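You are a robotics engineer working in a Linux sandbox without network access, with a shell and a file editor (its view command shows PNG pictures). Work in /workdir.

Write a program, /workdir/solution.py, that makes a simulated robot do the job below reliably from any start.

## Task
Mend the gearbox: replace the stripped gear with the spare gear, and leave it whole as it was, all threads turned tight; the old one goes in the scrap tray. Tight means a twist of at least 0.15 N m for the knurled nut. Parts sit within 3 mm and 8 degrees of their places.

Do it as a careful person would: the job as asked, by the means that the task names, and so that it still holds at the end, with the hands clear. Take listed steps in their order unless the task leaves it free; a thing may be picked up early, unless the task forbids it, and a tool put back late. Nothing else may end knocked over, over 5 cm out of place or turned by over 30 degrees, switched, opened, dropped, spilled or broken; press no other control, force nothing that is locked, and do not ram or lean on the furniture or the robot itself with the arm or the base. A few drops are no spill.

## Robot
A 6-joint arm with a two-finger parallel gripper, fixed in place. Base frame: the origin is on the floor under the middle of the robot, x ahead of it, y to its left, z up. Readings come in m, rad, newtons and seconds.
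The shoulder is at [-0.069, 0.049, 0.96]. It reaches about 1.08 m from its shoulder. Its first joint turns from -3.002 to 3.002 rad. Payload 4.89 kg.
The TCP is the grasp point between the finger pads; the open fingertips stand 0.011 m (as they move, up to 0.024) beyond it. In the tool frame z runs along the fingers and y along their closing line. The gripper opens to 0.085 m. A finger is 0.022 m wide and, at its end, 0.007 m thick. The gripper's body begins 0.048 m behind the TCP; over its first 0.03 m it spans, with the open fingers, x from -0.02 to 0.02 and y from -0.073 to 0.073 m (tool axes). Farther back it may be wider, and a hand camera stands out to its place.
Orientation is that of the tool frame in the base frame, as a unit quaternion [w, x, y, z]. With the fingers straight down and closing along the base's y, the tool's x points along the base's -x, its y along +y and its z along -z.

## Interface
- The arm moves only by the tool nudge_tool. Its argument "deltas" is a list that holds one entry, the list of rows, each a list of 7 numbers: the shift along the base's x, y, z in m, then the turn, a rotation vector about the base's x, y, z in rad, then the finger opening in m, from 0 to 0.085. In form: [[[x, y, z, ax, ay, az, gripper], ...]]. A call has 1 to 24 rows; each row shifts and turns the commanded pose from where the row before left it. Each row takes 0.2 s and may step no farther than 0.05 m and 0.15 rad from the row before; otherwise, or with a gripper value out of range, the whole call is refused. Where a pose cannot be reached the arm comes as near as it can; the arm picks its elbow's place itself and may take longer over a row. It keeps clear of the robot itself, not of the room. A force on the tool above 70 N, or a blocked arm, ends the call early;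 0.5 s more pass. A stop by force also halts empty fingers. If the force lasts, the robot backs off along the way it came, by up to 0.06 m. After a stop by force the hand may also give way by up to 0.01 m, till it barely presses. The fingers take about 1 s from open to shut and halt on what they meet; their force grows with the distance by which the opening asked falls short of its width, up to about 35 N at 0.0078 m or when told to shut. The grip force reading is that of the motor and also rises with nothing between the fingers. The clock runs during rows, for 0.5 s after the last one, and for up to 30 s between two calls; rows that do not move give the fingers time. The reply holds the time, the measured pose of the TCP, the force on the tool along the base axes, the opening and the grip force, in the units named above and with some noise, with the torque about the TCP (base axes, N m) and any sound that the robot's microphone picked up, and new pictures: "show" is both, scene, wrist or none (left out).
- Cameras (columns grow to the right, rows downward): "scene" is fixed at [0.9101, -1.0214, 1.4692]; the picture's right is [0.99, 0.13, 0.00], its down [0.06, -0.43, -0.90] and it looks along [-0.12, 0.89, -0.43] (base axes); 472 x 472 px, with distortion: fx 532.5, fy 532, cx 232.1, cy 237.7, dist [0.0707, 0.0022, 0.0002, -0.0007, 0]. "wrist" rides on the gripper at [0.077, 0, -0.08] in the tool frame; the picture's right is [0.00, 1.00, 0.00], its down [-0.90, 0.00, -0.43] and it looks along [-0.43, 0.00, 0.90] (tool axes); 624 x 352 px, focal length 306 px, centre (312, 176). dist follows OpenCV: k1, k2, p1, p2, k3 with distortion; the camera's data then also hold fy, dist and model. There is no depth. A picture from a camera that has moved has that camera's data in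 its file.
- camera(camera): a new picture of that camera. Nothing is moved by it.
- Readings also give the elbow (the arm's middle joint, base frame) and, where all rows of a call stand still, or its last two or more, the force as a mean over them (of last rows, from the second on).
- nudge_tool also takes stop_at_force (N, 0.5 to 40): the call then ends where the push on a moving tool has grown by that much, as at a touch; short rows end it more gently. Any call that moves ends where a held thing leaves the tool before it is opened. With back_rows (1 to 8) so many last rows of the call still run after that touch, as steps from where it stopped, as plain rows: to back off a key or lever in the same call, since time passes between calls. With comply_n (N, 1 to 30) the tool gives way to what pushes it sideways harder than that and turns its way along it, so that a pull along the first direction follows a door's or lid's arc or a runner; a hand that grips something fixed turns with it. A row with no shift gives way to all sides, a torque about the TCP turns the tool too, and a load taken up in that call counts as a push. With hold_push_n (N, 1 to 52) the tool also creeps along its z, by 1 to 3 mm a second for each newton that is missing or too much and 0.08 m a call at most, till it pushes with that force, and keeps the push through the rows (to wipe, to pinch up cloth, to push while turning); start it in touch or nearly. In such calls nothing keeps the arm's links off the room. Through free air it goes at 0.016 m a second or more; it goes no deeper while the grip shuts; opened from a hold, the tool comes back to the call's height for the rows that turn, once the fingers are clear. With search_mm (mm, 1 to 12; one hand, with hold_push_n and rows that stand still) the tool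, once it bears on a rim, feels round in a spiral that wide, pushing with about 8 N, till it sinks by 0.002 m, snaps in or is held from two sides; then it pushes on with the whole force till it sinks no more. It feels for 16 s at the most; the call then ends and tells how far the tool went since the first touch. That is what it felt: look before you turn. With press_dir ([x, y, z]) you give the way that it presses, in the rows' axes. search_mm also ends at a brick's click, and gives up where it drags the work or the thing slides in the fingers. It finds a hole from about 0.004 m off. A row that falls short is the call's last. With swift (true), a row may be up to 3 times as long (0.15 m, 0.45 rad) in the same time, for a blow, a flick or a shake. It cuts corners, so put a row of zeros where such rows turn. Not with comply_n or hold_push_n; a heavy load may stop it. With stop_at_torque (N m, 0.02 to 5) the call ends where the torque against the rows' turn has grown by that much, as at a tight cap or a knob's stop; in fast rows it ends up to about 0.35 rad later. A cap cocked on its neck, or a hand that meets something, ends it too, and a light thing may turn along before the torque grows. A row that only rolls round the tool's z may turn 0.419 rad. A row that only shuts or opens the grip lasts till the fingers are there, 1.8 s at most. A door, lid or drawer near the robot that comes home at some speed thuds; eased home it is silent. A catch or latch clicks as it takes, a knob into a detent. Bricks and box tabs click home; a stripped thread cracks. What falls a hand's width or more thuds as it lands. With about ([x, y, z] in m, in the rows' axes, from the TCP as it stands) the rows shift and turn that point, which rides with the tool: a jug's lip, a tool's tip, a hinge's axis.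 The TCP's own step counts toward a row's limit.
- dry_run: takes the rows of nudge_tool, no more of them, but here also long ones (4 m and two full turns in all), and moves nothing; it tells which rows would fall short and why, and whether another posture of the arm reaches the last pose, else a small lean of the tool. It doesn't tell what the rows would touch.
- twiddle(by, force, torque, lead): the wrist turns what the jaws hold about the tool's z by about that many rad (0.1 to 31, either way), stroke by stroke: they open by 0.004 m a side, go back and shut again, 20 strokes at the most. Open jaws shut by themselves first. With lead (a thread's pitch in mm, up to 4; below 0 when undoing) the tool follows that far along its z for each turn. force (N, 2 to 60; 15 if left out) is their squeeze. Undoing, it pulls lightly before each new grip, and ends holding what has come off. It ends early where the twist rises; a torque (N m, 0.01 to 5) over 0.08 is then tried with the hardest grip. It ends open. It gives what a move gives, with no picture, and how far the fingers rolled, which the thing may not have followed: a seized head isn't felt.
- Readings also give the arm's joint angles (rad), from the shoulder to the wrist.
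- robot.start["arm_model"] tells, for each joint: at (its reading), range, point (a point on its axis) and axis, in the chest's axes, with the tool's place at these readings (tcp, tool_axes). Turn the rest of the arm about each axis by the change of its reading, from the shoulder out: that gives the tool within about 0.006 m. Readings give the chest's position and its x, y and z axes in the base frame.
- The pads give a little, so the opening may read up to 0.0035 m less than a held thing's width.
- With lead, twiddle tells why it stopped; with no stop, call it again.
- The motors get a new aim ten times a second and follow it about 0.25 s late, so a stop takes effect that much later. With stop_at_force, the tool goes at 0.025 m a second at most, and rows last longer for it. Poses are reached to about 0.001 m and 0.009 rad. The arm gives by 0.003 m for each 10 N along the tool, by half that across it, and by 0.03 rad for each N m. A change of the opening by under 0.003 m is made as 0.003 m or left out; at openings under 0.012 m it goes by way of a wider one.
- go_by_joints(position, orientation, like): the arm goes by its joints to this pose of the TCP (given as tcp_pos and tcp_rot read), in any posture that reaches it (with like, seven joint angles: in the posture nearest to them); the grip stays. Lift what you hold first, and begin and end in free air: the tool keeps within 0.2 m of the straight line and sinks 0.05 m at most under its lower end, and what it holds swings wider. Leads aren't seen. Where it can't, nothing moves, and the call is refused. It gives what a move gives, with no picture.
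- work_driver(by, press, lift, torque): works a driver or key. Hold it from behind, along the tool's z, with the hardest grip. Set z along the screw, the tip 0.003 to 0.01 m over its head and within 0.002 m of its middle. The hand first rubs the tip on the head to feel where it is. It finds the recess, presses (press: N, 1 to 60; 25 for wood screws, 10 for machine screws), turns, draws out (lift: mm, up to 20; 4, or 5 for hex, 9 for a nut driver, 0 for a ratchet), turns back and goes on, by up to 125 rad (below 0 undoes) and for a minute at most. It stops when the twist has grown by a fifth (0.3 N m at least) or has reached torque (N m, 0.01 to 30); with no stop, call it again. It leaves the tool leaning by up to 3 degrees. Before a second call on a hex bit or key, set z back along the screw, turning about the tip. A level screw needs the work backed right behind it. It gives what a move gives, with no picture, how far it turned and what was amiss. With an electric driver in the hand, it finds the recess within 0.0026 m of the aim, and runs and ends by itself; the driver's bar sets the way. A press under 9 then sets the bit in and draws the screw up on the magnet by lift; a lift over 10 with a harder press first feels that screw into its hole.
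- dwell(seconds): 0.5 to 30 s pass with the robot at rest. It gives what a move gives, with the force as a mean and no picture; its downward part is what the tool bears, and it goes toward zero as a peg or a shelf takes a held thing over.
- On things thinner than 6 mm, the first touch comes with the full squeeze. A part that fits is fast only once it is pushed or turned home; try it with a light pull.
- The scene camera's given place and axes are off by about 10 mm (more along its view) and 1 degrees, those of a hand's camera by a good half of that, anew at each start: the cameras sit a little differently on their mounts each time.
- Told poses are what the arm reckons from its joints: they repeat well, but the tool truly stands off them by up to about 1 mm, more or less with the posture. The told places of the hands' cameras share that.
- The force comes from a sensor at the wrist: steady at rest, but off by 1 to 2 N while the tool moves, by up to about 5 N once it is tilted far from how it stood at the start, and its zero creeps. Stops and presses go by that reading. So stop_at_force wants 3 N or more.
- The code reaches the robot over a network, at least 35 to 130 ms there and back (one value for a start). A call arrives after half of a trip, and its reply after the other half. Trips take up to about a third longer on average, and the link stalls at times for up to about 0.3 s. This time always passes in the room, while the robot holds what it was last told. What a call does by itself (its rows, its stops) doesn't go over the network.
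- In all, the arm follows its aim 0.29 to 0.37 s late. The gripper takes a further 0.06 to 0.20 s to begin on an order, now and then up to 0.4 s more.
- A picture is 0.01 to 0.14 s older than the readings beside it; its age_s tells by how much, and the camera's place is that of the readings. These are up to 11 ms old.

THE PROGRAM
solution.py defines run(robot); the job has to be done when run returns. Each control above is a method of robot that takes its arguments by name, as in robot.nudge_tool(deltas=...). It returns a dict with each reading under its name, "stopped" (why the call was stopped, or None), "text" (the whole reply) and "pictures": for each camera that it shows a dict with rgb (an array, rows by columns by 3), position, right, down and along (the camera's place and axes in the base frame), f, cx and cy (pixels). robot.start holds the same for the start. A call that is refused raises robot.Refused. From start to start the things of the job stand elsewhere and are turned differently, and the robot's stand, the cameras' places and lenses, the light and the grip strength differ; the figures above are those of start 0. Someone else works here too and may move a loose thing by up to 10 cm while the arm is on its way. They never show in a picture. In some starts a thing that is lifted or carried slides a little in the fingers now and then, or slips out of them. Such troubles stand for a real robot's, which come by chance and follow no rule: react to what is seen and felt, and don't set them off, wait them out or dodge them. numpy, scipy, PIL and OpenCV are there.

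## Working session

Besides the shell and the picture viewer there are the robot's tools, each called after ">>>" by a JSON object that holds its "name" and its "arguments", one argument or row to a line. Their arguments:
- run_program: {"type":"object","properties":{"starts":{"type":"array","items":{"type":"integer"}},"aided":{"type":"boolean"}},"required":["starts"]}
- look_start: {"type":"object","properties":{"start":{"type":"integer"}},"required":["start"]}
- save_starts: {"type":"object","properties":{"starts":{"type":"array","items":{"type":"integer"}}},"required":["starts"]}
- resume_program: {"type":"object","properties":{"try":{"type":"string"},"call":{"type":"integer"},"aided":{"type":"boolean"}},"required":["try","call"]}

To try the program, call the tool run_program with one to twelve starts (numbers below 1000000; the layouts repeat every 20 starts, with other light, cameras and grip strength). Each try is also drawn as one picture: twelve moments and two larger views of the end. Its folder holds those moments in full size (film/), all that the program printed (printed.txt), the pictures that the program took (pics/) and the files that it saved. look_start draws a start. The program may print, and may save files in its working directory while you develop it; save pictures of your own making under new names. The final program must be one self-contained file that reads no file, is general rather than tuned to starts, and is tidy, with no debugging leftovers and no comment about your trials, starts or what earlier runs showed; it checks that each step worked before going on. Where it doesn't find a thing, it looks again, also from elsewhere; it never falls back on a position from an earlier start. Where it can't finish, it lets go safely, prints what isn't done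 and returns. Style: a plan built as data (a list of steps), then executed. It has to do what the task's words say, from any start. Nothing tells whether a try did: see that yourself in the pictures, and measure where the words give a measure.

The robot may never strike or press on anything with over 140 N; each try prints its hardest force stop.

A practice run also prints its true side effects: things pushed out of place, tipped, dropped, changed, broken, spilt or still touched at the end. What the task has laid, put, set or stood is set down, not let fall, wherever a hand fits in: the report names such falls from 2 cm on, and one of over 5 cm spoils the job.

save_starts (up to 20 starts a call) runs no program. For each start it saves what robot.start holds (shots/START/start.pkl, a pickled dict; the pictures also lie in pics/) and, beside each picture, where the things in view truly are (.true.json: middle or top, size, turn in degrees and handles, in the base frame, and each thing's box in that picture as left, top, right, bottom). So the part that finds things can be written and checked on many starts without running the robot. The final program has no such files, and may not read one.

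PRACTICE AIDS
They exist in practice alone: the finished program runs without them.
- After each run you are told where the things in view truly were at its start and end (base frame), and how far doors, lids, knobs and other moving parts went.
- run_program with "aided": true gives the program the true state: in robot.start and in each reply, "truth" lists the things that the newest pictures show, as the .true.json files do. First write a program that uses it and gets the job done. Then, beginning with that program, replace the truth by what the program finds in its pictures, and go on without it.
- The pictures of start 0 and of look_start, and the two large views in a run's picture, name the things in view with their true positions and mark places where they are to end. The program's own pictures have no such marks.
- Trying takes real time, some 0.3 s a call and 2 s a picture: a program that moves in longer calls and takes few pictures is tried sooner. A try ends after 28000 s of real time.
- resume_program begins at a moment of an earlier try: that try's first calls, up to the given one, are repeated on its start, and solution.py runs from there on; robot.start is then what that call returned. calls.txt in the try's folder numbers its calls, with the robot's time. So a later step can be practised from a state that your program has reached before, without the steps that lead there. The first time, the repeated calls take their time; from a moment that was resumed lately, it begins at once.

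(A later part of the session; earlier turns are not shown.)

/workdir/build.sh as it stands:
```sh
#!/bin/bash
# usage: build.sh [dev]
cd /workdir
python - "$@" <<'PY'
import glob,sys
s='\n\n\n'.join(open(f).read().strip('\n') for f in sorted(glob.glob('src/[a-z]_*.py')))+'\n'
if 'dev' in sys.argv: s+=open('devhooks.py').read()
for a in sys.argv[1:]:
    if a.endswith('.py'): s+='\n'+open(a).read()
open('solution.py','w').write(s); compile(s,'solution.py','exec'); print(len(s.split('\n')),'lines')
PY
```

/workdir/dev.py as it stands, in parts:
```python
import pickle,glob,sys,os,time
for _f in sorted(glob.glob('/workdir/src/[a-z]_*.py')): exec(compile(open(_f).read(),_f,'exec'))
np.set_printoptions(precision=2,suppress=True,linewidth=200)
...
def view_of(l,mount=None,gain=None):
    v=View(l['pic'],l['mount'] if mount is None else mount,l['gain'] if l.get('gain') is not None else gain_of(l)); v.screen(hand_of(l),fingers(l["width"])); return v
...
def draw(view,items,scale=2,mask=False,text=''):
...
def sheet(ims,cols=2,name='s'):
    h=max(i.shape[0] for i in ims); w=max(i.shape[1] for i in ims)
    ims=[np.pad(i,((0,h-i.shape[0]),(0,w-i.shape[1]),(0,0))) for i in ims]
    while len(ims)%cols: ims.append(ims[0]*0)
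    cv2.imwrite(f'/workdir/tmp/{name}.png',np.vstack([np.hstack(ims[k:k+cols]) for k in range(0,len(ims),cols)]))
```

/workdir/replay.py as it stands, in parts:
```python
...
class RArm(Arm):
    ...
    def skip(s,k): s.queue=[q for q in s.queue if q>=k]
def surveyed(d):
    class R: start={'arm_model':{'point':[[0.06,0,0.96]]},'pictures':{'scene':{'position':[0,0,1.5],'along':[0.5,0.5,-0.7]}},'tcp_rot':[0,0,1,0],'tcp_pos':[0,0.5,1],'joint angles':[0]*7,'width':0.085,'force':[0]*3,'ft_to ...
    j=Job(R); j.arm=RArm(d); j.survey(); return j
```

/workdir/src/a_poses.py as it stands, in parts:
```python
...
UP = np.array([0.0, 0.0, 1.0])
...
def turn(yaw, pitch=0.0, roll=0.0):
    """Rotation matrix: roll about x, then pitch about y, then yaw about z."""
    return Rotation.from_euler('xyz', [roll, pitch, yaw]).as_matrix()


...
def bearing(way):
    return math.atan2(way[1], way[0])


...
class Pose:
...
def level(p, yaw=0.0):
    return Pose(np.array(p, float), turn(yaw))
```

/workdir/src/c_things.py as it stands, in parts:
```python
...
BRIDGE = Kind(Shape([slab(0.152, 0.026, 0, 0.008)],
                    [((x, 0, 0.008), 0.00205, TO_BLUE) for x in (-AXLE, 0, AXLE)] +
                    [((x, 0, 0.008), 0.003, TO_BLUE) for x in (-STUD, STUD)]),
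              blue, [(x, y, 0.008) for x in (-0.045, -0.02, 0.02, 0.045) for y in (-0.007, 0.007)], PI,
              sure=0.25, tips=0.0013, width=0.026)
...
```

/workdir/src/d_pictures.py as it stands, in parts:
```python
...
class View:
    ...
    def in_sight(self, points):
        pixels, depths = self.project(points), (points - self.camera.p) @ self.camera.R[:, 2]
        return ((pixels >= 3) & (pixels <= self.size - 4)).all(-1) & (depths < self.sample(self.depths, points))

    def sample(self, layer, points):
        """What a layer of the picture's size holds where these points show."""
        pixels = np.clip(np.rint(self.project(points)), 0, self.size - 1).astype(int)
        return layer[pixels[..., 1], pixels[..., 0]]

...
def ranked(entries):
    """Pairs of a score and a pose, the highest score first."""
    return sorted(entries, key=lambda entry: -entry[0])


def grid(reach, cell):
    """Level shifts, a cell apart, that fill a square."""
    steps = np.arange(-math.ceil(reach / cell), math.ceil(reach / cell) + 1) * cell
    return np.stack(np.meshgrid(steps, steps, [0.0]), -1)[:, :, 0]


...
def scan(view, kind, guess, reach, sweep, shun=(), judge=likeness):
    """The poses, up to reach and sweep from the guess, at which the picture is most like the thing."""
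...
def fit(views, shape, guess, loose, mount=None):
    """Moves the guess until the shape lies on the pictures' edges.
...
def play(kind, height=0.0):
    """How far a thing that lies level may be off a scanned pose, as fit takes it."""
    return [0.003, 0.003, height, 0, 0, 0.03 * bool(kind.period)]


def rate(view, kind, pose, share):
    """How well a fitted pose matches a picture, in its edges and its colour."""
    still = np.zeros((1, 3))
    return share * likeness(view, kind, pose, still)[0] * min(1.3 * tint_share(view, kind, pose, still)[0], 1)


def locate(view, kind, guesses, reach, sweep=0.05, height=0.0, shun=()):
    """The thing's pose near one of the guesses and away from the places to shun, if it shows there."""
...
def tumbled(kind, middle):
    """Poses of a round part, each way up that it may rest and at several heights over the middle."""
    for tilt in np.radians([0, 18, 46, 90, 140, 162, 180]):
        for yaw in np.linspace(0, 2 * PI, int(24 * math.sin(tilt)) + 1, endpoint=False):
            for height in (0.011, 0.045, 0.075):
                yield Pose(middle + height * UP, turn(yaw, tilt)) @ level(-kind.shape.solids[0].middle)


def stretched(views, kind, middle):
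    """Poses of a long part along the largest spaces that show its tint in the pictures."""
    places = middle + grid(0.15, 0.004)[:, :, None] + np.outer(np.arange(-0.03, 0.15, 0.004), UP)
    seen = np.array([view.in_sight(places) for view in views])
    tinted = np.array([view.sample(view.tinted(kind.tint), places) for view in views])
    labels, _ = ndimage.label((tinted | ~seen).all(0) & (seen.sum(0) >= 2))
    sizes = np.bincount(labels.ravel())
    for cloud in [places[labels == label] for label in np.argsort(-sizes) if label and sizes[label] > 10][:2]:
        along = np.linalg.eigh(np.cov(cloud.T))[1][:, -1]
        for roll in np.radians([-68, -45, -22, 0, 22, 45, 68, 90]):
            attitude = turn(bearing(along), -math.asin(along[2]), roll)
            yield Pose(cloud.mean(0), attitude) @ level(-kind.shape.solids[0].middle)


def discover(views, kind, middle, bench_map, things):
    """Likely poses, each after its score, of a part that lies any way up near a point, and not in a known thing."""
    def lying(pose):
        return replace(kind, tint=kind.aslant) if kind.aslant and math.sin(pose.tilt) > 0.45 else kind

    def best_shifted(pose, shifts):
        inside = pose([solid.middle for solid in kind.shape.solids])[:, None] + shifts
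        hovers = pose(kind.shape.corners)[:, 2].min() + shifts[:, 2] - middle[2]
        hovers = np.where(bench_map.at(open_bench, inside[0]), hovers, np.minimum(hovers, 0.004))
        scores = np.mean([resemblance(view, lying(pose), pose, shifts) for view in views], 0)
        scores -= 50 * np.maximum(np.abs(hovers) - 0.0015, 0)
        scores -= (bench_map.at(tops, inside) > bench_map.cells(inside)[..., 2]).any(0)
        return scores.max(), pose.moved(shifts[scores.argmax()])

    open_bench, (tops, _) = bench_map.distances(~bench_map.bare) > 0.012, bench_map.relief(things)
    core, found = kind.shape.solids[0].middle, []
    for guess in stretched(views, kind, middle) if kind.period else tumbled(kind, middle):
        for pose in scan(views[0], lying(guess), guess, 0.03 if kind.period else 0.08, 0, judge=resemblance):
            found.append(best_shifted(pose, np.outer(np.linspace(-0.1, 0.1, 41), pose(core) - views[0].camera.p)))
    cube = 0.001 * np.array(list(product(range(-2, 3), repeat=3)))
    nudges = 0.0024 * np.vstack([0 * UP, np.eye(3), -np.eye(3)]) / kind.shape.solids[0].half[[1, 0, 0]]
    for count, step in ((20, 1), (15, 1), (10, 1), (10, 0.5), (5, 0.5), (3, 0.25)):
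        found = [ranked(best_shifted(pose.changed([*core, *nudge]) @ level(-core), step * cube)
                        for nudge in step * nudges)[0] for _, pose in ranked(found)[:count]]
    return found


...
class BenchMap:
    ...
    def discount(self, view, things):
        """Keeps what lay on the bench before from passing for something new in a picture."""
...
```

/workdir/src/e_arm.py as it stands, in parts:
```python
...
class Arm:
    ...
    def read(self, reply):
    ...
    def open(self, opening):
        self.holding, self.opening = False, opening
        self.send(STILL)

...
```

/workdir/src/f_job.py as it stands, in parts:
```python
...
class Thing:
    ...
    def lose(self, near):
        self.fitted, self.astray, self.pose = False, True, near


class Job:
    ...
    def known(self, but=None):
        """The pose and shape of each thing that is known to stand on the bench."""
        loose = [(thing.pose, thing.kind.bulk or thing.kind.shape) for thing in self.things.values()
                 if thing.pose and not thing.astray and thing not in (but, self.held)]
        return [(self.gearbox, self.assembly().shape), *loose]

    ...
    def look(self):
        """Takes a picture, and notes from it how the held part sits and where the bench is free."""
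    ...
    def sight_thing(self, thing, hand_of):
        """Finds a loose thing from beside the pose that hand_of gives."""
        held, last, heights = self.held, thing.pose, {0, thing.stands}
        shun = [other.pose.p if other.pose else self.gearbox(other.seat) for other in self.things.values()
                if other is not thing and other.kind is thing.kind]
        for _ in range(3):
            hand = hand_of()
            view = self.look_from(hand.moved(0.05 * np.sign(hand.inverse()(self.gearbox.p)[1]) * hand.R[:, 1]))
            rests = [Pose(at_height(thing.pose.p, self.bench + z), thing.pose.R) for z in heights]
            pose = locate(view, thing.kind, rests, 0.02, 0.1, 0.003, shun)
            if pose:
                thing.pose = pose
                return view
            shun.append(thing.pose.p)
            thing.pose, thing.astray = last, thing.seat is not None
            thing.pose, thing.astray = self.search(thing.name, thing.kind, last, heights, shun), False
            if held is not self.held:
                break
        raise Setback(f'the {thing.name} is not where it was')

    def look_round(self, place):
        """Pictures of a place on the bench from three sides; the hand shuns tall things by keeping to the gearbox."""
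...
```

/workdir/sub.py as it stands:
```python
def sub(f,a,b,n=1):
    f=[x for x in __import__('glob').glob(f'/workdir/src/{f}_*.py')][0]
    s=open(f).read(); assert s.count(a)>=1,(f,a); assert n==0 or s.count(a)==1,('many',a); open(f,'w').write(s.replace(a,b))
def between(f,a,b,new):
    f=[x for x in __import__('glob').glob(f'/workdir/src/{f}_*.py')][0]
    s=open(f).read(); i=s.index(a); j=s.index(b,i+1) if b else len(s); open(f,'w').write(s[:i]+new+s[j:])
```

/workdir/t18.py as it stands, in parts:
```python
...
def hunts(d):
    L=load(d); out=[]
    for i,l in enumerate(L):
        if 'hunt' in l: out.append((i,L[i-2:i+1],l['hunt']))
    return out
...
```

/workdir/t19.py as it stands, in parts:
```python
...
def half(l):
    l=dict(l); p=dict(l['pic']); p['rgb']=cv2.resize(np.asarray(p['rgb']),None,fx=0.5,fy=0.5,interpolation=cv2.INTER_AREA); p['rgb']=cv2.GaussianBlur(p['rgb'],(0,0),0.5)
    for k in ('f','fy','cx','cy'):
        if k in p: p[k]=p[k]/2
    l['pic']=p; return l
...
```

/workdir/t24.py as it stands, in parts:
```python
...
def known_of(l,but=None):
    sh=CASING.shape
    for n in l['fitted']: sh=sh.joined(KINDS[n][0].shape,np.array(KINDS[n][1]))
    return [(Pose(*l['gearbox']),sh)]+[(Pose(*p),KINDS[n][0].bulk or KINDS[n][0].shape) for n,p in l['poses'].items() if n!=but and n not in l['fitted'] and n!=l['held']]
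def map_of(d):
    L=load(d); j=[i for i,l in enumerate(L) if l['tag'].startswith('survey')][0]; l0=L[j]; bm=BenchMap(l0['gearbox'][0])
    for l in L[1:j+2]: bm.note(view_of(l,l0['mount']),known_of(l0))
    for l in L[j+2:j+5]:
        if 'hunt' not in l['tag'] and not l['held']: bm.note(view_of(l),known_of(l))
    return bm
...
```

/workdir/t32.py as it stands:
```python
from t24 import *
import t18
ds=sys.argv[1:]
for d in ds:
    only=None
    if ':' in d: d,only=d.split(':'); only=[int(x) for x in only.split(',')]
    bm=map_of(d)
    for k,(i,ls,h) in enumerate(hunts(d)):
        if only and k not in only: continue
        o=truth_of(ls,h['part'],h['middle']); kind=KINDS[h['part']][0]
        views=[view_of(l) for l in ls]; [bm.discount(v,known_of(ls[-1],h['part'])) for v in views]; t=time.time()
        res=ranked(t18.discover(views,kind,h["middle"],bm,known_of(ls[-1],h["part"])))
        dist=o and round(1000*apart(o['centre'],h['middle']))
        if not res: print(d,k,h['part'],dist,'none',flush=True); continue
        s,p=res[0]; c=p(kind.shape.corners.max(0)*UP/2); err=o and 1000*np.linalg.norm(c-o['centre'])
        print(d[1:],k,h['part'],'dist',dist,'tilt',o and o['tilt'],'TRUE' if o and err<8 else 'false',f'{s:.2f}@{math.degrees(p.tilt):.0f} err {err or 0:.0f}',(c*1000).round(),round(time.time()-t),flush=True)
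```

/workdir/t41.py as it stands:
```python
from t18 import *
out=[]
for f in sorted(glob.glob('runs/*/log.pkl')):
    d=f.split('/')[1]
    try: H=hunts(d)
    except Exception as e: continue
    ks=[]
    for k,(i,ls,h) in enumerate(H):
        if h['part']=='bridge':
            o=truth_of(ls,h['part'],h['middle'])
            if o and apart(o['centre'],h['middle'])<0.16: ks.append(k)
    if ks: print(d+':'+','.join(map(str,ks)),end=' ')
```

View /workdir/tmp/s1.png

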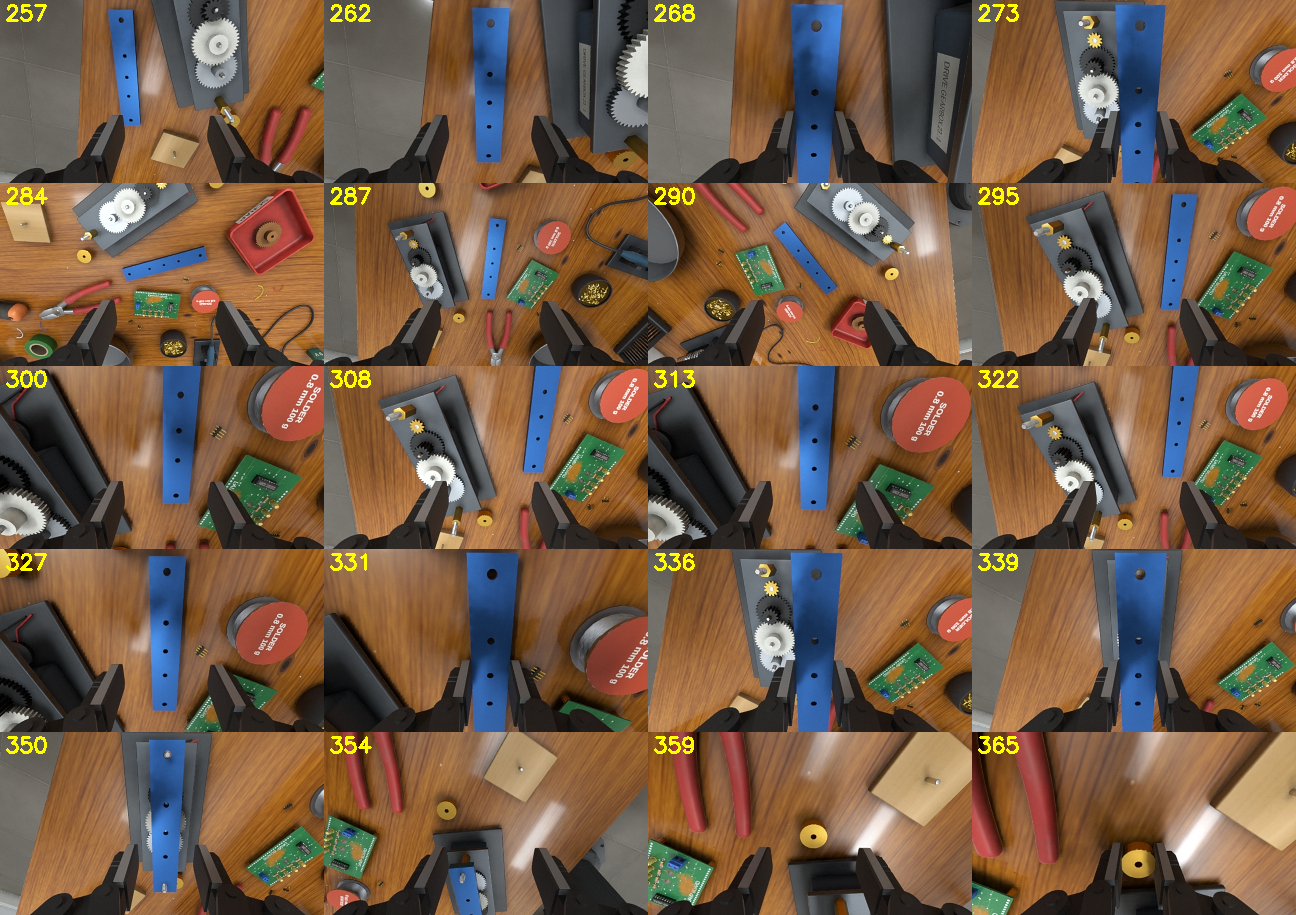

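View /workdir/tmp/s2.png

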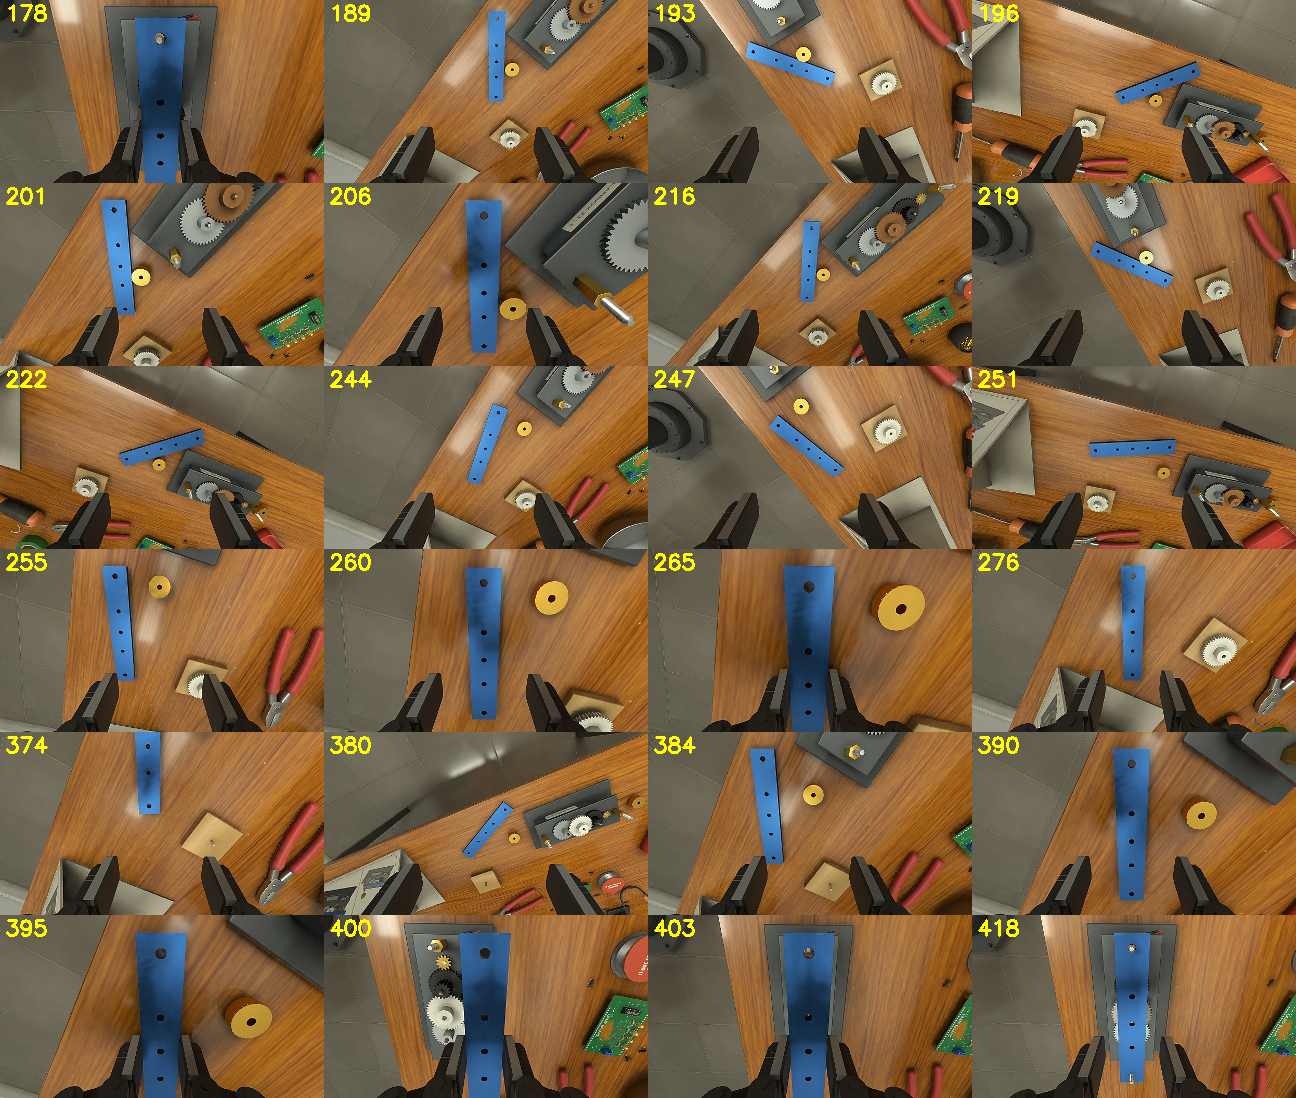

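```bash
cd /workdir; cat > t40.py <<'E'
from replay import *
def case(d,skip,n,true,start,loose,fitted):
    j=surveyed(d); T=j.things
    for nm,p in loose: T[nm].fitted=False; T[nm].pose=level([*p,j.bench])
    for nm in fitted: T[nm].fitted=True; T[nm].pose=None
    b=T['bridge']; b.lose(level([*start,j.bench],-1.3))
    j.arm.skip(skip)
    for i in range(n):
        vs=j.look_round(b.pose.p); t=time.time()
        r=ranked(discover(vs,BRIDGE,b.pose.p,j.bench_map,j.known()))[:1]
        print(d,j.arm.k,[(f'{s:.2f}',(p(0.004*UP)*1000).round().tolist(),round(math.degrees(p.yaw)),round(math.degrees(p.tilt))) for s,p in r],true,round(time.time()-t),flush=True)
case('037_start131',280,9,(898,347,-75),(0.89,0.36),(('first nut',[0.841,0.39]),('second nut',[0.679,0.598]),('stripped gear',[0.606,0.68])),['spare gear'])
case('037_start129',284,1,None,(0.77,0.47),(('stripped gear',[0.619,0.576]),),['spare gear'])
E
A="018_start87:1 021_start81:2,3 021_start96:10 022_start81:0,1,2,3,4,5,6,7,8,9,10 022_start93:6,17 022_start99:3,4,5 023_start105:0 023_start109:0,1 036_start119:0,1"
(timeout 560 python t40.py > tmp/b40.txt 2>&1 &) ; timeout 560 python t32.py $A > tmp/b32.txt 2>&1; cat tmp/b32.txt tmp/b40.txt
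```

```text
18_start87 1 bridge dist 7 tilt 0 TRUE 2.00@3 err 2 [709. 419. 753.] 10
21_start81 2 bridge dist 20 tilt 6 TRUE 1.91@8 err 1 [558. 670. 762.] 9
21_start81 3 bridge dist 2 tilt 0 TRUE 1.99@4 err 1 [513. 682. 754.] 8
21_start96 10 bridge dist 96 tilt 0 TRUE 1.73@1 err 3 [743. 514. 752.] 8
22_start81 0 bridge dist 28 tilt 14 TRUE 1.46@7 err 1 [621. 637. 760.] 9
22_start81 1 bridge dist 0 tilt 14 TRUE 1.00@14 err 4 [621. 635. 765.] 8
22_start81 2 bridge dist 100 tilt 14 TRUE 1.42@6 err 1 [621. 636. 761.] 8
22_start81 3 bridge dist 0 tilt 14 TRUE 1.03@6 err 1 [621. 637. 761.] 8
22_start81 4 bridge dist 100 tilt 14 TRUE 1.45@6 err 1 [621. 637. 760.] 8
22_start81 5 bridge dist 0 tilt 14 TRUE 1.03@13 err 2 [621. 635. 763.] 9
22_start81 6 bridge dist 100 tilt 14 TRUE 1.42@7 err 1 [621. 637. 760.] 9
22_start81 7 bridge dist 0 tilt 14 TRUE 1.02@13 err 4 [621. 635. 765.] 7
22_start81 8 bridge dist 100 tilt 14 TRUE 1.45@6 err 1 [621. 637. 761.] 6
22_start81 9 bridge dist 0 tilt 14 TRUE 1.25@5 err 2 [622. 636. 759.] 6
22_start81 10 bridge dist 1 tilt 14 TRUE 1.25@5 err 1 [621. 637. 760.] 6
22_start93 6 bridge dist 24 tilt 0 TRUE 1.86@6 err 1 [680. 422. 753.] 7
22_start93 17 bridge dist 11 tilt 0 TRUE 2.03@3 err 1 [680. 438. 753.] 7
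22_start99 3 bridge dist 19 tilt 31 TRUE 1.56@27 err 2 [644. 586. 759.] 7
22_start99 4 bridge dist 2 tilt 90 TRUE 1.09@81 err 1 [622. 654. 763.] 6
22_start99 5 bridge dist 14 tilt 180 TRUE 1.95@4 err 1 [642. 631. 753.] 7
23_start105 0 bridge dist 3 tilt 0 TRUE 2.04@4 err 2 [536. 603. 753.] 7
23_start109 0 bridge dist 63 tilt 180 TRUE 2.06@2 err 1 [768. 255. 754.] 8
23_start109 1 bridge dist 0 tilt 180 TRUE 2.03@4 err 0 [768. 256. 754.] 8
36_start119 0 bridge dist 39 tilt 0 TRUE 1.53@1 err 1 [651. 521. 815.] 8
36_start119 1 bridge dist 0 tilt 0 TRUE 2.03@1 err 2 [637. 633. 753.] 8
037_start131 287 [('0.99', [898.0, 349.0, 758.0], -74, 5)] (898, 347, -75) 7
037_start131 298 [('0.91', [895.0, 350.0, 765.0], -75, 23)] (898, 347, -75) 7
037_start131 307 [('0.40', [860.0, 378.0, 823.0], -165, 72)] (898, 347, -75) 4
037_start131 317 [('0.94', [886.0, 354.0, 785.0], -36, 55)] (898, 347, -75) 9
037_start131 335 [('1.08', [873.0, 372.0, 799.0], -18, 57)] (898, 347, -75) 6
037_start131 345 [('0.52', [879.0, 333.0, 793.0], -72, 44)] (898, 347, -75) 6
037_start131 354 [('0.96', [900.0, 344.0, 760.0], -75, 22)] (898, 347, -75) 9
037_start131 364 [('1.23', [898.0, 351.0, 759.0], -75, 22)] (898, 347, -75) 8
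037_start131 384 [('0.82', [894.0, 350.0, 768.0], -75, 23)] (898, 347, -75) 7
037_start129 290 [('2.03', [771.0, 488.0, 755.0], 148, 8)] None 7
```

```bash
cd /workdir; cat > t42.py <<'E'
from replay import *
j=surveyed('037_start129'); print(j.bench,j.mount*1000)
j.arm.skip(295); j.arm.opening=0.06
g=level([0.771,0.488,j.bench],np.radians(148)); ims=[]
for k in range(6):
    v=j.look()
    for yaw in (148,-32):
      g=level([0.771,0.488,j.bench],np.radians(yaw))
      for rough in scan(v,BRIDGE,g,0.03,0.1):
        p,sh=fit([v],BRIDGE.shape,rough,play(BRIDGE,0.003)); print(j.arm.k,yaw,(rough.p*1000).round(),(p.p*1000).round(1),round(math.degrees(p.yaw),1),round(sh,2),round(rate(v,BRIDGE,p,sh),2))
    print('hand',(j.arm.hand.p*1000).round(),round(math.degrees(j.arm.hand.yaw)),round(j.arm.hand.tilt,2))
    ims.append(draw(v,[(BRIDGE.shape,g)],1))
sheet(ims,2)
E
timeout 300 python t42.py
```

```text
0.7503308924441666 [-2.44  2.93  8.31 -1.58 -5.39 -7.66]
295 148 [771. 488. 750.] [770.5 487.5 750.6] 147.7 0.88 0.66
295 148 [748. 502. 750.] [747.4 501.7 751.7] 147.7 0.67 0.35
295 148 [794. 473. 750.] [793.1 472.9 751.6] 147.7 0.55 0.22
295 -32 [771. 488. 750.] [770.5 487.5 750.6] -32.3 0.88 0.66
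295 -32 [748. 502. 750.] [747.4 501.7 751.7] -32.3 0.67 0.35
295 -32 [794. 473. 750.] [793.1 472.9 751.6] -32.3 0.55 0.22
hand [745. 445. 874.] -32 0.0
300 148 [746. 515. 750.] [746.5 514.8 750.5] 148.1 0.86 0.63
300 148 [769. 501. 750.] [769.3 500.6 750.9] 148.1 0.58 0.24
300 148 [792. 486. 750.] [792.  486.4 751.1] 148.0 0.37 0.1
300 -32 [746. 515. 750.] [746.5 514.8 750.5] -31.9 0.86 0.63
300 -32 [769. 501. 750.] [769.3 500.6 750.9] -31.9 0.58 0.24
300 -32 [792. 486. 750.] [792.  486.4 751.1] -32.0 0.37 0.1
hand [771. 487. 811.] -32 0.0
308 148 [746. 515. 750.] [746.6 514.8 750.6] 148.2 0.93 0.69
308 148 [770. 500. 750.] [769.1 500.4 751.9] 148.1 0.62 0.27
308 148 [757. 508. 750.] [756.7 508.3 751.4] 148.1 0.55 0.21
308 -32 [746. 515. 750.] [746.6 514.8 750.6] -31.8 0.93 0.69
308 -32 [770. 500. 750.] [769.1 500.4 751.9] -31.9 0.62 0.27
308 -32 [757. 508. 750.] [756.7 508.3 751.4] -31.9 0.55 0.21
hand [744. 445. 874.] -32 0.0
313 148 [746. 515. 750.] [746.7 514.8 750.7] 148.1 0.88 0.66
313 148 [769. 500. 750.] [769.5 500.5 751. ] 148.0 0.54 0.22
313 148 [793. 486. 750.] [792.2 486.4 751.2] 148.0 0.37 0.1
313 -32 [746. 515. 750.] [746.7 514.8 750.7] -31.9 0.88 0.66
313 -32 [769. 500. 750.] [769.5 500.5 751. ] -32.0 0.54 0.22
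313 -32 [793. 486. 750.] [792.2 486.4 751.2] -32.0 0.37 0.1
hand [770. 500. 812.] -32 0.01
322 148 [746. 515. 750.] [746.6 514.7 750.7] 148.0 0.89 0.67
322 148 [770. 500. 750.] [769.1 500.3 751.9] 148.1 0.62 0.27
322 148 [792. 487. 750.] [791.7 486.4 751.7] 148.2 0.47 0.14
322 -32 [746. 515. 750.] [746.6 514.7 750.7] -32.0 0.89 0.67
322 -32 [770. 500. 750.] [769.1 500.3 751.9] -31.9 0.62 0.27
322 -32 [792. 487. 750.] [791.7 486.4 751.7] -31.8 0.47 0.14
hand [744. 458. 873.] -32 0.01
327 148 [747. 515. 750.] [746.7 514.7 750.3] 148.0 0.86 0.65
327 148 [769. 500. 750.] [769.2 500.6 751. ] 148.0 0.53 0.2
327 148 [792. 486. 750.] [791.5 486.7 751.3] 148.1 0.42 0.14
327 -32 [747. 515. 750.] [746.7 514.7 750.3] -32.0 0.86 0.65
327 -32 [769. 500. 750.] [769.2 500.6 751. ] -32.0 0.53 0.2
327 -32 [792. 486. 750.] [791.5 486.7 751.3] -31.9 0.42 0.14
hand [748. 514. 810.] -32 0.0
```

View /workdir/tmp/s.png

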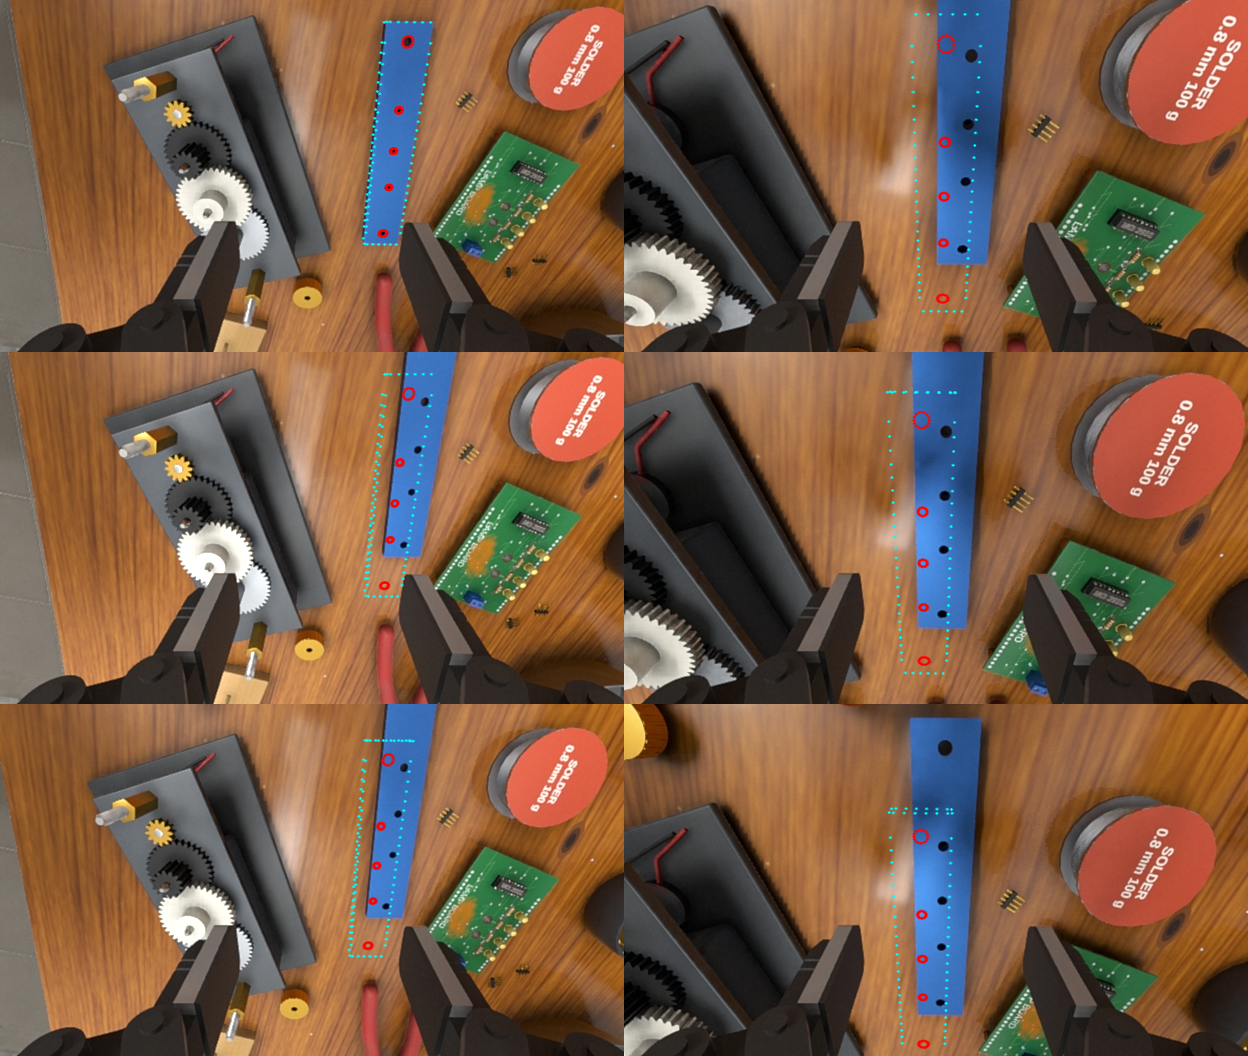

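```bash
cd /workdir; cat > tmp/e2.py <<'E'
import sys; sys.path.insert(0,'/workdir')
from sub import *
between('d','def stretched','def discover','''def stretched(views, kind, middle, heights):
    """Poses of a long part along the largest spaces, at those heights, that show its tint in the pictures."""
    places = middle + grid(0.18, 0.004)[:, :, None] + np.outer(heights, UP)
    seen = np.array([view.in_sight(places) for view in views])
    tinted = np.array([view.sample(view.tinted(kind.tint), places) for view in views])
    labels, _ = ndimage.label((tinted | ~seen).all(0) & (seen.sum(0) >= min(len(heights), 2)))
    sizes = np.bincount(labels.ravel())
    for cloud in [places[labels == label] for label in np.argsort(-sizes) if label and sizes[label] > 10][:2]:
        along = np.linalg.eigh(np.cov(cloud.T))[1][:, -1]
        for roll in np.radians([-68, -45, -22, 0, 22, 45, 68, 90]):
            attitude = turn(bearing(along), -math.asin(along[2]), roll)
            yield Pose(cloud.mean(0), attitude) @ level(-kind.shape.solids[0].middle)


''')
sub('d','''    for guess in stretched(views, kind, middle) if kind.period else tumbled(kind, middle):
        for pose in scan(views[0], lying(guess), guess, 0.03 if kind.period else 0.08, 0, judge=resemblance):
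            found.append(best_shifted(pose, np.outer(np.linspace(-0.1, 0.1, 41), pose(core) - views[0].camera.p)))
''','''    guesses = tumbled(kind, middle) if not kind.period else (
        guess for heights in ([0.006], np.arange(-0.03, 0.15, 0.004)) for guess in stretched(views, kind, middle, heights))
    for guess in guesses:
        best = max(views, key=lambda view: view.in_sight(guess(kind.marks)).sum())
        for pose in scan(best, lying(guess), guess, 0.03 if kind.period else 0.08, 0, judge=resemblance):
            found.append(best_shifted(pose, np.outer(np.linspace(-0.1, 0.1, 41), pose(core) - best.camera.p)))
''')
sub('f','''            pose = locate(view, thing.kind, rests, 0.02, 0.1, 0.003, shun)
''','''            pose = locate(view, thing.kind, rests, max(0.02, thing.kind.shape.solids[0].half[0]), 0.1, 0.003, shun)
''')
E
python tmp/e2.py
A="018_start87:1 021_start81:2,3 021_start96:10 022_start81:0,1,2,3,9 022_start93:6,17 022_start99:3,4,5 023_start105:0 023_start109:0,1 036_start119:0,1"
(timeout 560 python t40.py > tmp/a40.txt 2>&1 &) ; timeout 560 python t32.py $A > tmp/a32.txt 2>&1; cat tmp/a32.txt tmp/a40.txt
```

```text
18_start87 1 bridge dist 7 tilt 0 TRUE 2.00@3 err 2 [709. 419. 753.] 12
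21_start81 2 bridge dist 20 tilt 6 TRUE 1.90@8 err 1 [558. 670. 762.] 9
21_start81 3 bridge dist 2 tilt 0 TRUE 2.00@5 err 1 [513. 682. 754.] 9
21_start96 10 bridge dist 96 tilt 0 TRUE 1.72@1 err 2 [743. 514. 752.] 8
22_start81 0 bridge dist 28 tilt 14 TRUE 1.49@6 err 2 [621. 637. 759.] 9
22_start81 1 bridge dist 0 tilt 14 TRUE 1.46@12 err 1 [621. 636. 760.] 8
22_start81 2 bridge dist 100 tilt 14 TRUE 1.41@8 err 1 [621. 636. 760.] 8
22_start81 3 bridge dist 0 tilt 14 TRUE 1.46@12 err 0 [621. 636. 761.] 8
22_start81 9 bridge dist 0 tilt 14 TRUE 1.44@19 err 1 [621. 636. 760.] 8
22_start93 6 bridge dist 24 tilt 0 TRUE 1.87@8 err 1 [680. 422. 753.] 9
22_start93 17 bridge dist 11 tilt 0 TRUE 2.03@10 err 0 [680. 438. 754.] 10
22_start99 3 bridge dist 19 tilt 31 TRUE 1.58@29 err 1 [644. 586. 760.] 7
22_start99 4 bridge dist 2 tilt 90 TRUE 1.09@81 err 1 [622. 654. 763.] 6
22_start99 5 bridge dist 14 tilt 180 TRUE 1.95@2 err 1 [642. 630. 753.] 8
23_start105 0 bridge dist 3 tilt 0 TRUE 2.04@4 err 2 [536. 603. 753.] 8
23_start109 0 bridge dist 63 tilt 180 TRUE 2.07@3 err 1 [768. 255. 754.] 8
23_start109 1 bridge dist 0 tilt 180 TRUE 2.04@4 err 0 [768. 256. 754.] 7
36_start119 0 bridge dist 39 tilt 0 TRUE 1.53@1 err 1 [651. 521. 815.] 7
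36_start119 1 bridge dist 0 tilt 0 TRUE 2.03@7 err 2 [637. 633. 753.] 7
037_start131 287 [('1.39', [900.0, 348.0, 752.0], 105, 3)] (898, 347, -75) 8
037_start131 298 [('1.40', [900.0, 347.0, 752.0], 105, 3)] (898, 347, -75) 8
037_start131 307 [('1.15', [900.0, 347.0, 752.0], 105, 1)] (898, 347, -75) 6
037_start131 317 [('1.50', [900.0, 348.0, 752.0], 104, 2)] (898, 347, -75) 9
037_start131 335 [('1.31', [899.0, 348.0, 753.0], 104, 4)] (898, 347, -75) 7
037_start131 345 [('0.94', [900.0, 347.0, 752.0], 105, 1)] (898, 347, -75) 7
037_start131 354 [('1.63', [900.0, 347.0, 752.0], 105, 2)] (898, 347, -75) 8
037_start131 364 [('1.62', [900.0, 348.0, 752.0], 105, 3)] (898, 347, -75) 8
037_start131 384 [('1.46', [900.0, 347.0, 752.0], 105, 2)] (898, 347, -75) 7
037_start129 290 [('2.04', [771.0, 488.0, 755.0], 148, 8)] None 8
```

```bash
cd /workdir; cat > tmp/e3.py <<'E'
import sys; sys.path.insert(0,'/workdir')
from sub import *
between('d','def stretched','def discover','''def stretched(views, kind, middle):
    """Poses of a long part along the largest spaces, on the bench and over it, that show its tint in the pictures."""
    for heights, witnesses in (([0.006], 1), (np.arange(-0.03, 0.15, 0.004), 2)):
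        places = middle + grid(0.18, 0.004)[:, :, None] + np.outer(heights, UP)
        seen = np.array([view.in_sight(places) for view in views])
        tinted = np.array([view.sample(view.tinted(kind.tint), places) for view in views])
        labels, _ = ndimage.label((tinted | ~seen).all(0) & (seen.sum(0) >= witnesses))
        sizes = np.bincount(labels.ravel())
        for cloud in [places[labels == label] for label in np.argsort(-sizes) if label and sizes[label] > 10][:2]:
            along = np.linalg.eigh(np.cov(cloud.T))[1][:, -1]
            for roll in np.radians([-68, -45, -22, 0, 22, 45, 68, 90]):
                attitude = turn(bearing(along), -math.asin(along[2]), roll)
                yield Pose(cloud.mean(0), attitude) @ level(-kind.shape.solids[0].middle)


''')
sub('d','''    guesses = tumbled(kind, middle) if not kind.period else (
        guess for heights in ([0.006], np.arange(-0.03, 0.15, 0.004)) for guess in stretched(views, kind, middle, heights))
    for guess in guesses:
''','''    for guess in stretched(views, kind, middle) if kind.period else tumbled(kind, middle):
''')
E
python tmp/e3.py
sed -e "s/h\['part'\]=='bridge'/h['part']!='bridge'/; s/<0.16/<0.11/" t41.py > t43.py; timeout 400 python t43.py > tmp/round.txt; cat tmp/round.txt; echo; tr ' ' '\n' < tmp/round.txt | tr ',' '\n' | wc -l
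```

```text
018_start81:0,1,3,4,5 018_start84:0,1,2,3,4,5,6,7,8 018_start87:0,2,3,7,8 018_start90:0,1,3,5,6,9 021_start81:0,1,5,6,12,13,14,15,16,17,18 021_start84:0,1,2,3,4,5,6,7,8 021_start87:2,3 021_start93:3,4,6,11,12,13,14 021_start96:0,1,2,3,4,6,7,8,9,11,12,13 022_start84:0,1,2,3,4,5 022_start87:0,1,2,3,4 022_start90:3,13,18 022_start93:1,2,3,4,5,7,8,9,10,11,12,13,14,15,16 022_start99:0,1,2,6,7 023_start106:0,1 023_start107:0,1,2,3,4 023_start108:0 023_start110:0 028_start114:0 033_start114:0,1,2,3,4,5,6,7 034_start114:0,1 035_start112:6 
121
```

```bash
cd /workdir; cat > t44.py <<'E'
from t24 import *
out=[]
for a in open('tmp/round.txt').read().split():
    d,only=a.split(':'); only=[int(x) for x in only.split(',')]
    if d[:3] in('033','034','035'): continue
    bm=map_of(d); ks=[]
    for k,(i,ls,h) in enumerate(hunts(d)):
        if k not in only: continue
        kind=KINDS[h['part']][0]; views=[view_of(l) for l in ls]; [bm.discount(v,known_of(ls[-1],h['part'])) for v in views]
        f=np.mean([max(views,key=lambda v:v.in_sight(g(kind.marks)).sum()) is not views[0] for g in tumbled(kind,h['middle'])])
        if f>0.05: ks.append(k)
    if ks: print(d+':'+','.join(map(str,ks)),end=' ',flush=True)
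E
timeout 570 python t44.py > tmp/round2.txt; cat tmp/round2.txt
```

```text
018_start84:5,6,8 018_start87:7 021_start81:6 021_start93:4 021_start96:7 022_start87:1,2,3,4 022_start93:7 022_start99:6 023_start110:0 
```

```bash
cd /workdir; A=$(cat tmp/round2.txt); rm -rf tmp/oldw; mkdir -p tmp/oldw; sed 's#/workdir/src/#/workdir/old/src_037/#' dev.py > tmp/oldw/dev.py; cp t18.py t24.py t32.py tmp/oldw/; (cd tmp/oldw; timeout 560 python t32.py $A > ../b32.txt 2>&1 &) ; timeout 560 python t32.py $A > tmp/a32.txt 2>&1; sleep 15; paste -d'\n' tmp/b32.txt tmp/a32.txt
```

```text
18_start84 5 second nut dist 96 tilt 90 TRUE 0.75@90 err 1 [635. 562. 762.] 13
18_start84 5 second nut dist 96 tilt 90 TRUE 0.75@90 err 1 [634. 562. 762.] 13
18_start84 6 second nut dist 96 tilt 90 TRUE 0.44@73 err 6 [631. 565. 764.] 9
18_start84 6 second nut dist 96 tilt 90 TRUE 0.44@73 err 6 [631. 565. 764.] 10
18_start84 8 second nut dist 104 tilt 90 false 0.28@90 err 144 [656. 423. 798.] 18
18_start84 8 second nut dist 104 tilt 90 false 0.28@90 err 144 [656. 423. 798.] 18
18_start87 7 spare gear dist 72 tilt 180 TRUE 1.69@178 err 2 [774. 257. 761.] 35
18_start87 7 spare gear dist 72 tilt 180 TRUE 1.69@179 err 2 [773. 257. 761.] 34
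21_start81 6 stripped gear dist 51 tilt 140 TRUE 0.56@150 err 2 [696. 705. 762.] 46
21_start81 6 stripped gear dist 51 tilt 140 TRUE 0.57@29 err 3 [695. 706. 762.] 45
21_start93 4 first nut dist 56 tilt 0 false 0.33@53 err 156 [659. 300. 760.] 35
21_start93 4 first nut dist 56 tilt 0 false 0.33@53 err 156 [659. 300. 760.] 34
21_start96 7 stripped gear dist 67 tilt 180 TRUE 0.48@173 err 2 [781. 655. 759.] 40
21_start96 7 stripped gear dist 67 tilt 180 TRUE 0.48@173 err 3 [781. 655. 759.] 39
22_start87 1 first nut dist 1 tilt 0 TRUE 0.71@10 err 2 [713. 340. 767.] 23
22_start87 1 first nut dist 1 tilt 0 TRUE 0.69@8 err 1 [713. 340. 766.] 23
22_start87 2 first nut dist 2 tilt 0 TRUE 0.71@14 err 2 [713. 341. 766.] 21
22_start87 2 first nut dist 2 tilt 0 TRUE 0.71@17 err 2 [713. 341. 767.] 22
22_start87 3 first nut dist 3 tilt 0 TRUE 0.77@8 err 2 [713. 340. 766.] 20
22_start87 3 first nut dist 3 tilt 0 TRUE 0.76@9 err 2 [713. 340. 766.] 20
22_start87 4 first nut dist 2 tilt 0 TRUE 0.70@17 err 2 [714. 341. 766.] 21
22_start87 4 first nut dist 2 tilt 0 TRUE 0.69@20 err 2 [713. 341. 767.] 22
22_start93 7 spare gear dist 50 tilt 140 TRUE 1.28@146 err 1 [722. 375. 763.] 26
22_start93 7 spare gear dist 50 tilt 140 TRUE 1.28@145 err 1 [722. 375. 763.] 24
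22_start99 6 stripped gear dist 23 tilt 140 TRUE 0.61@25 err 2 [619. 583. 763.] 37
22_start99 6 stripped gear dist 23 tilt 140 TRUE 0.61@25 err 2 [619. 583. 763.] 36
23_start110 0 second nut dist 17 tilt 0 TRUE 0.88@16 err 4 [613. 586. 832.] 15
23_start110 0 second nut dist 17 tilt 0 TRUE 0.88@16 err 4 [613. 586. 832.] 15
```

```bash
cd /workdir; ./build.sh; awk 'length>120' solution.py; rm -rf old/src_038; cp -r src old/src_038; cp solution.py old/solution_038.py; md5sum solution.py
```

```text
1490 lines
e1e2713959274861f5d1c515a57d5be7  solution.py
```

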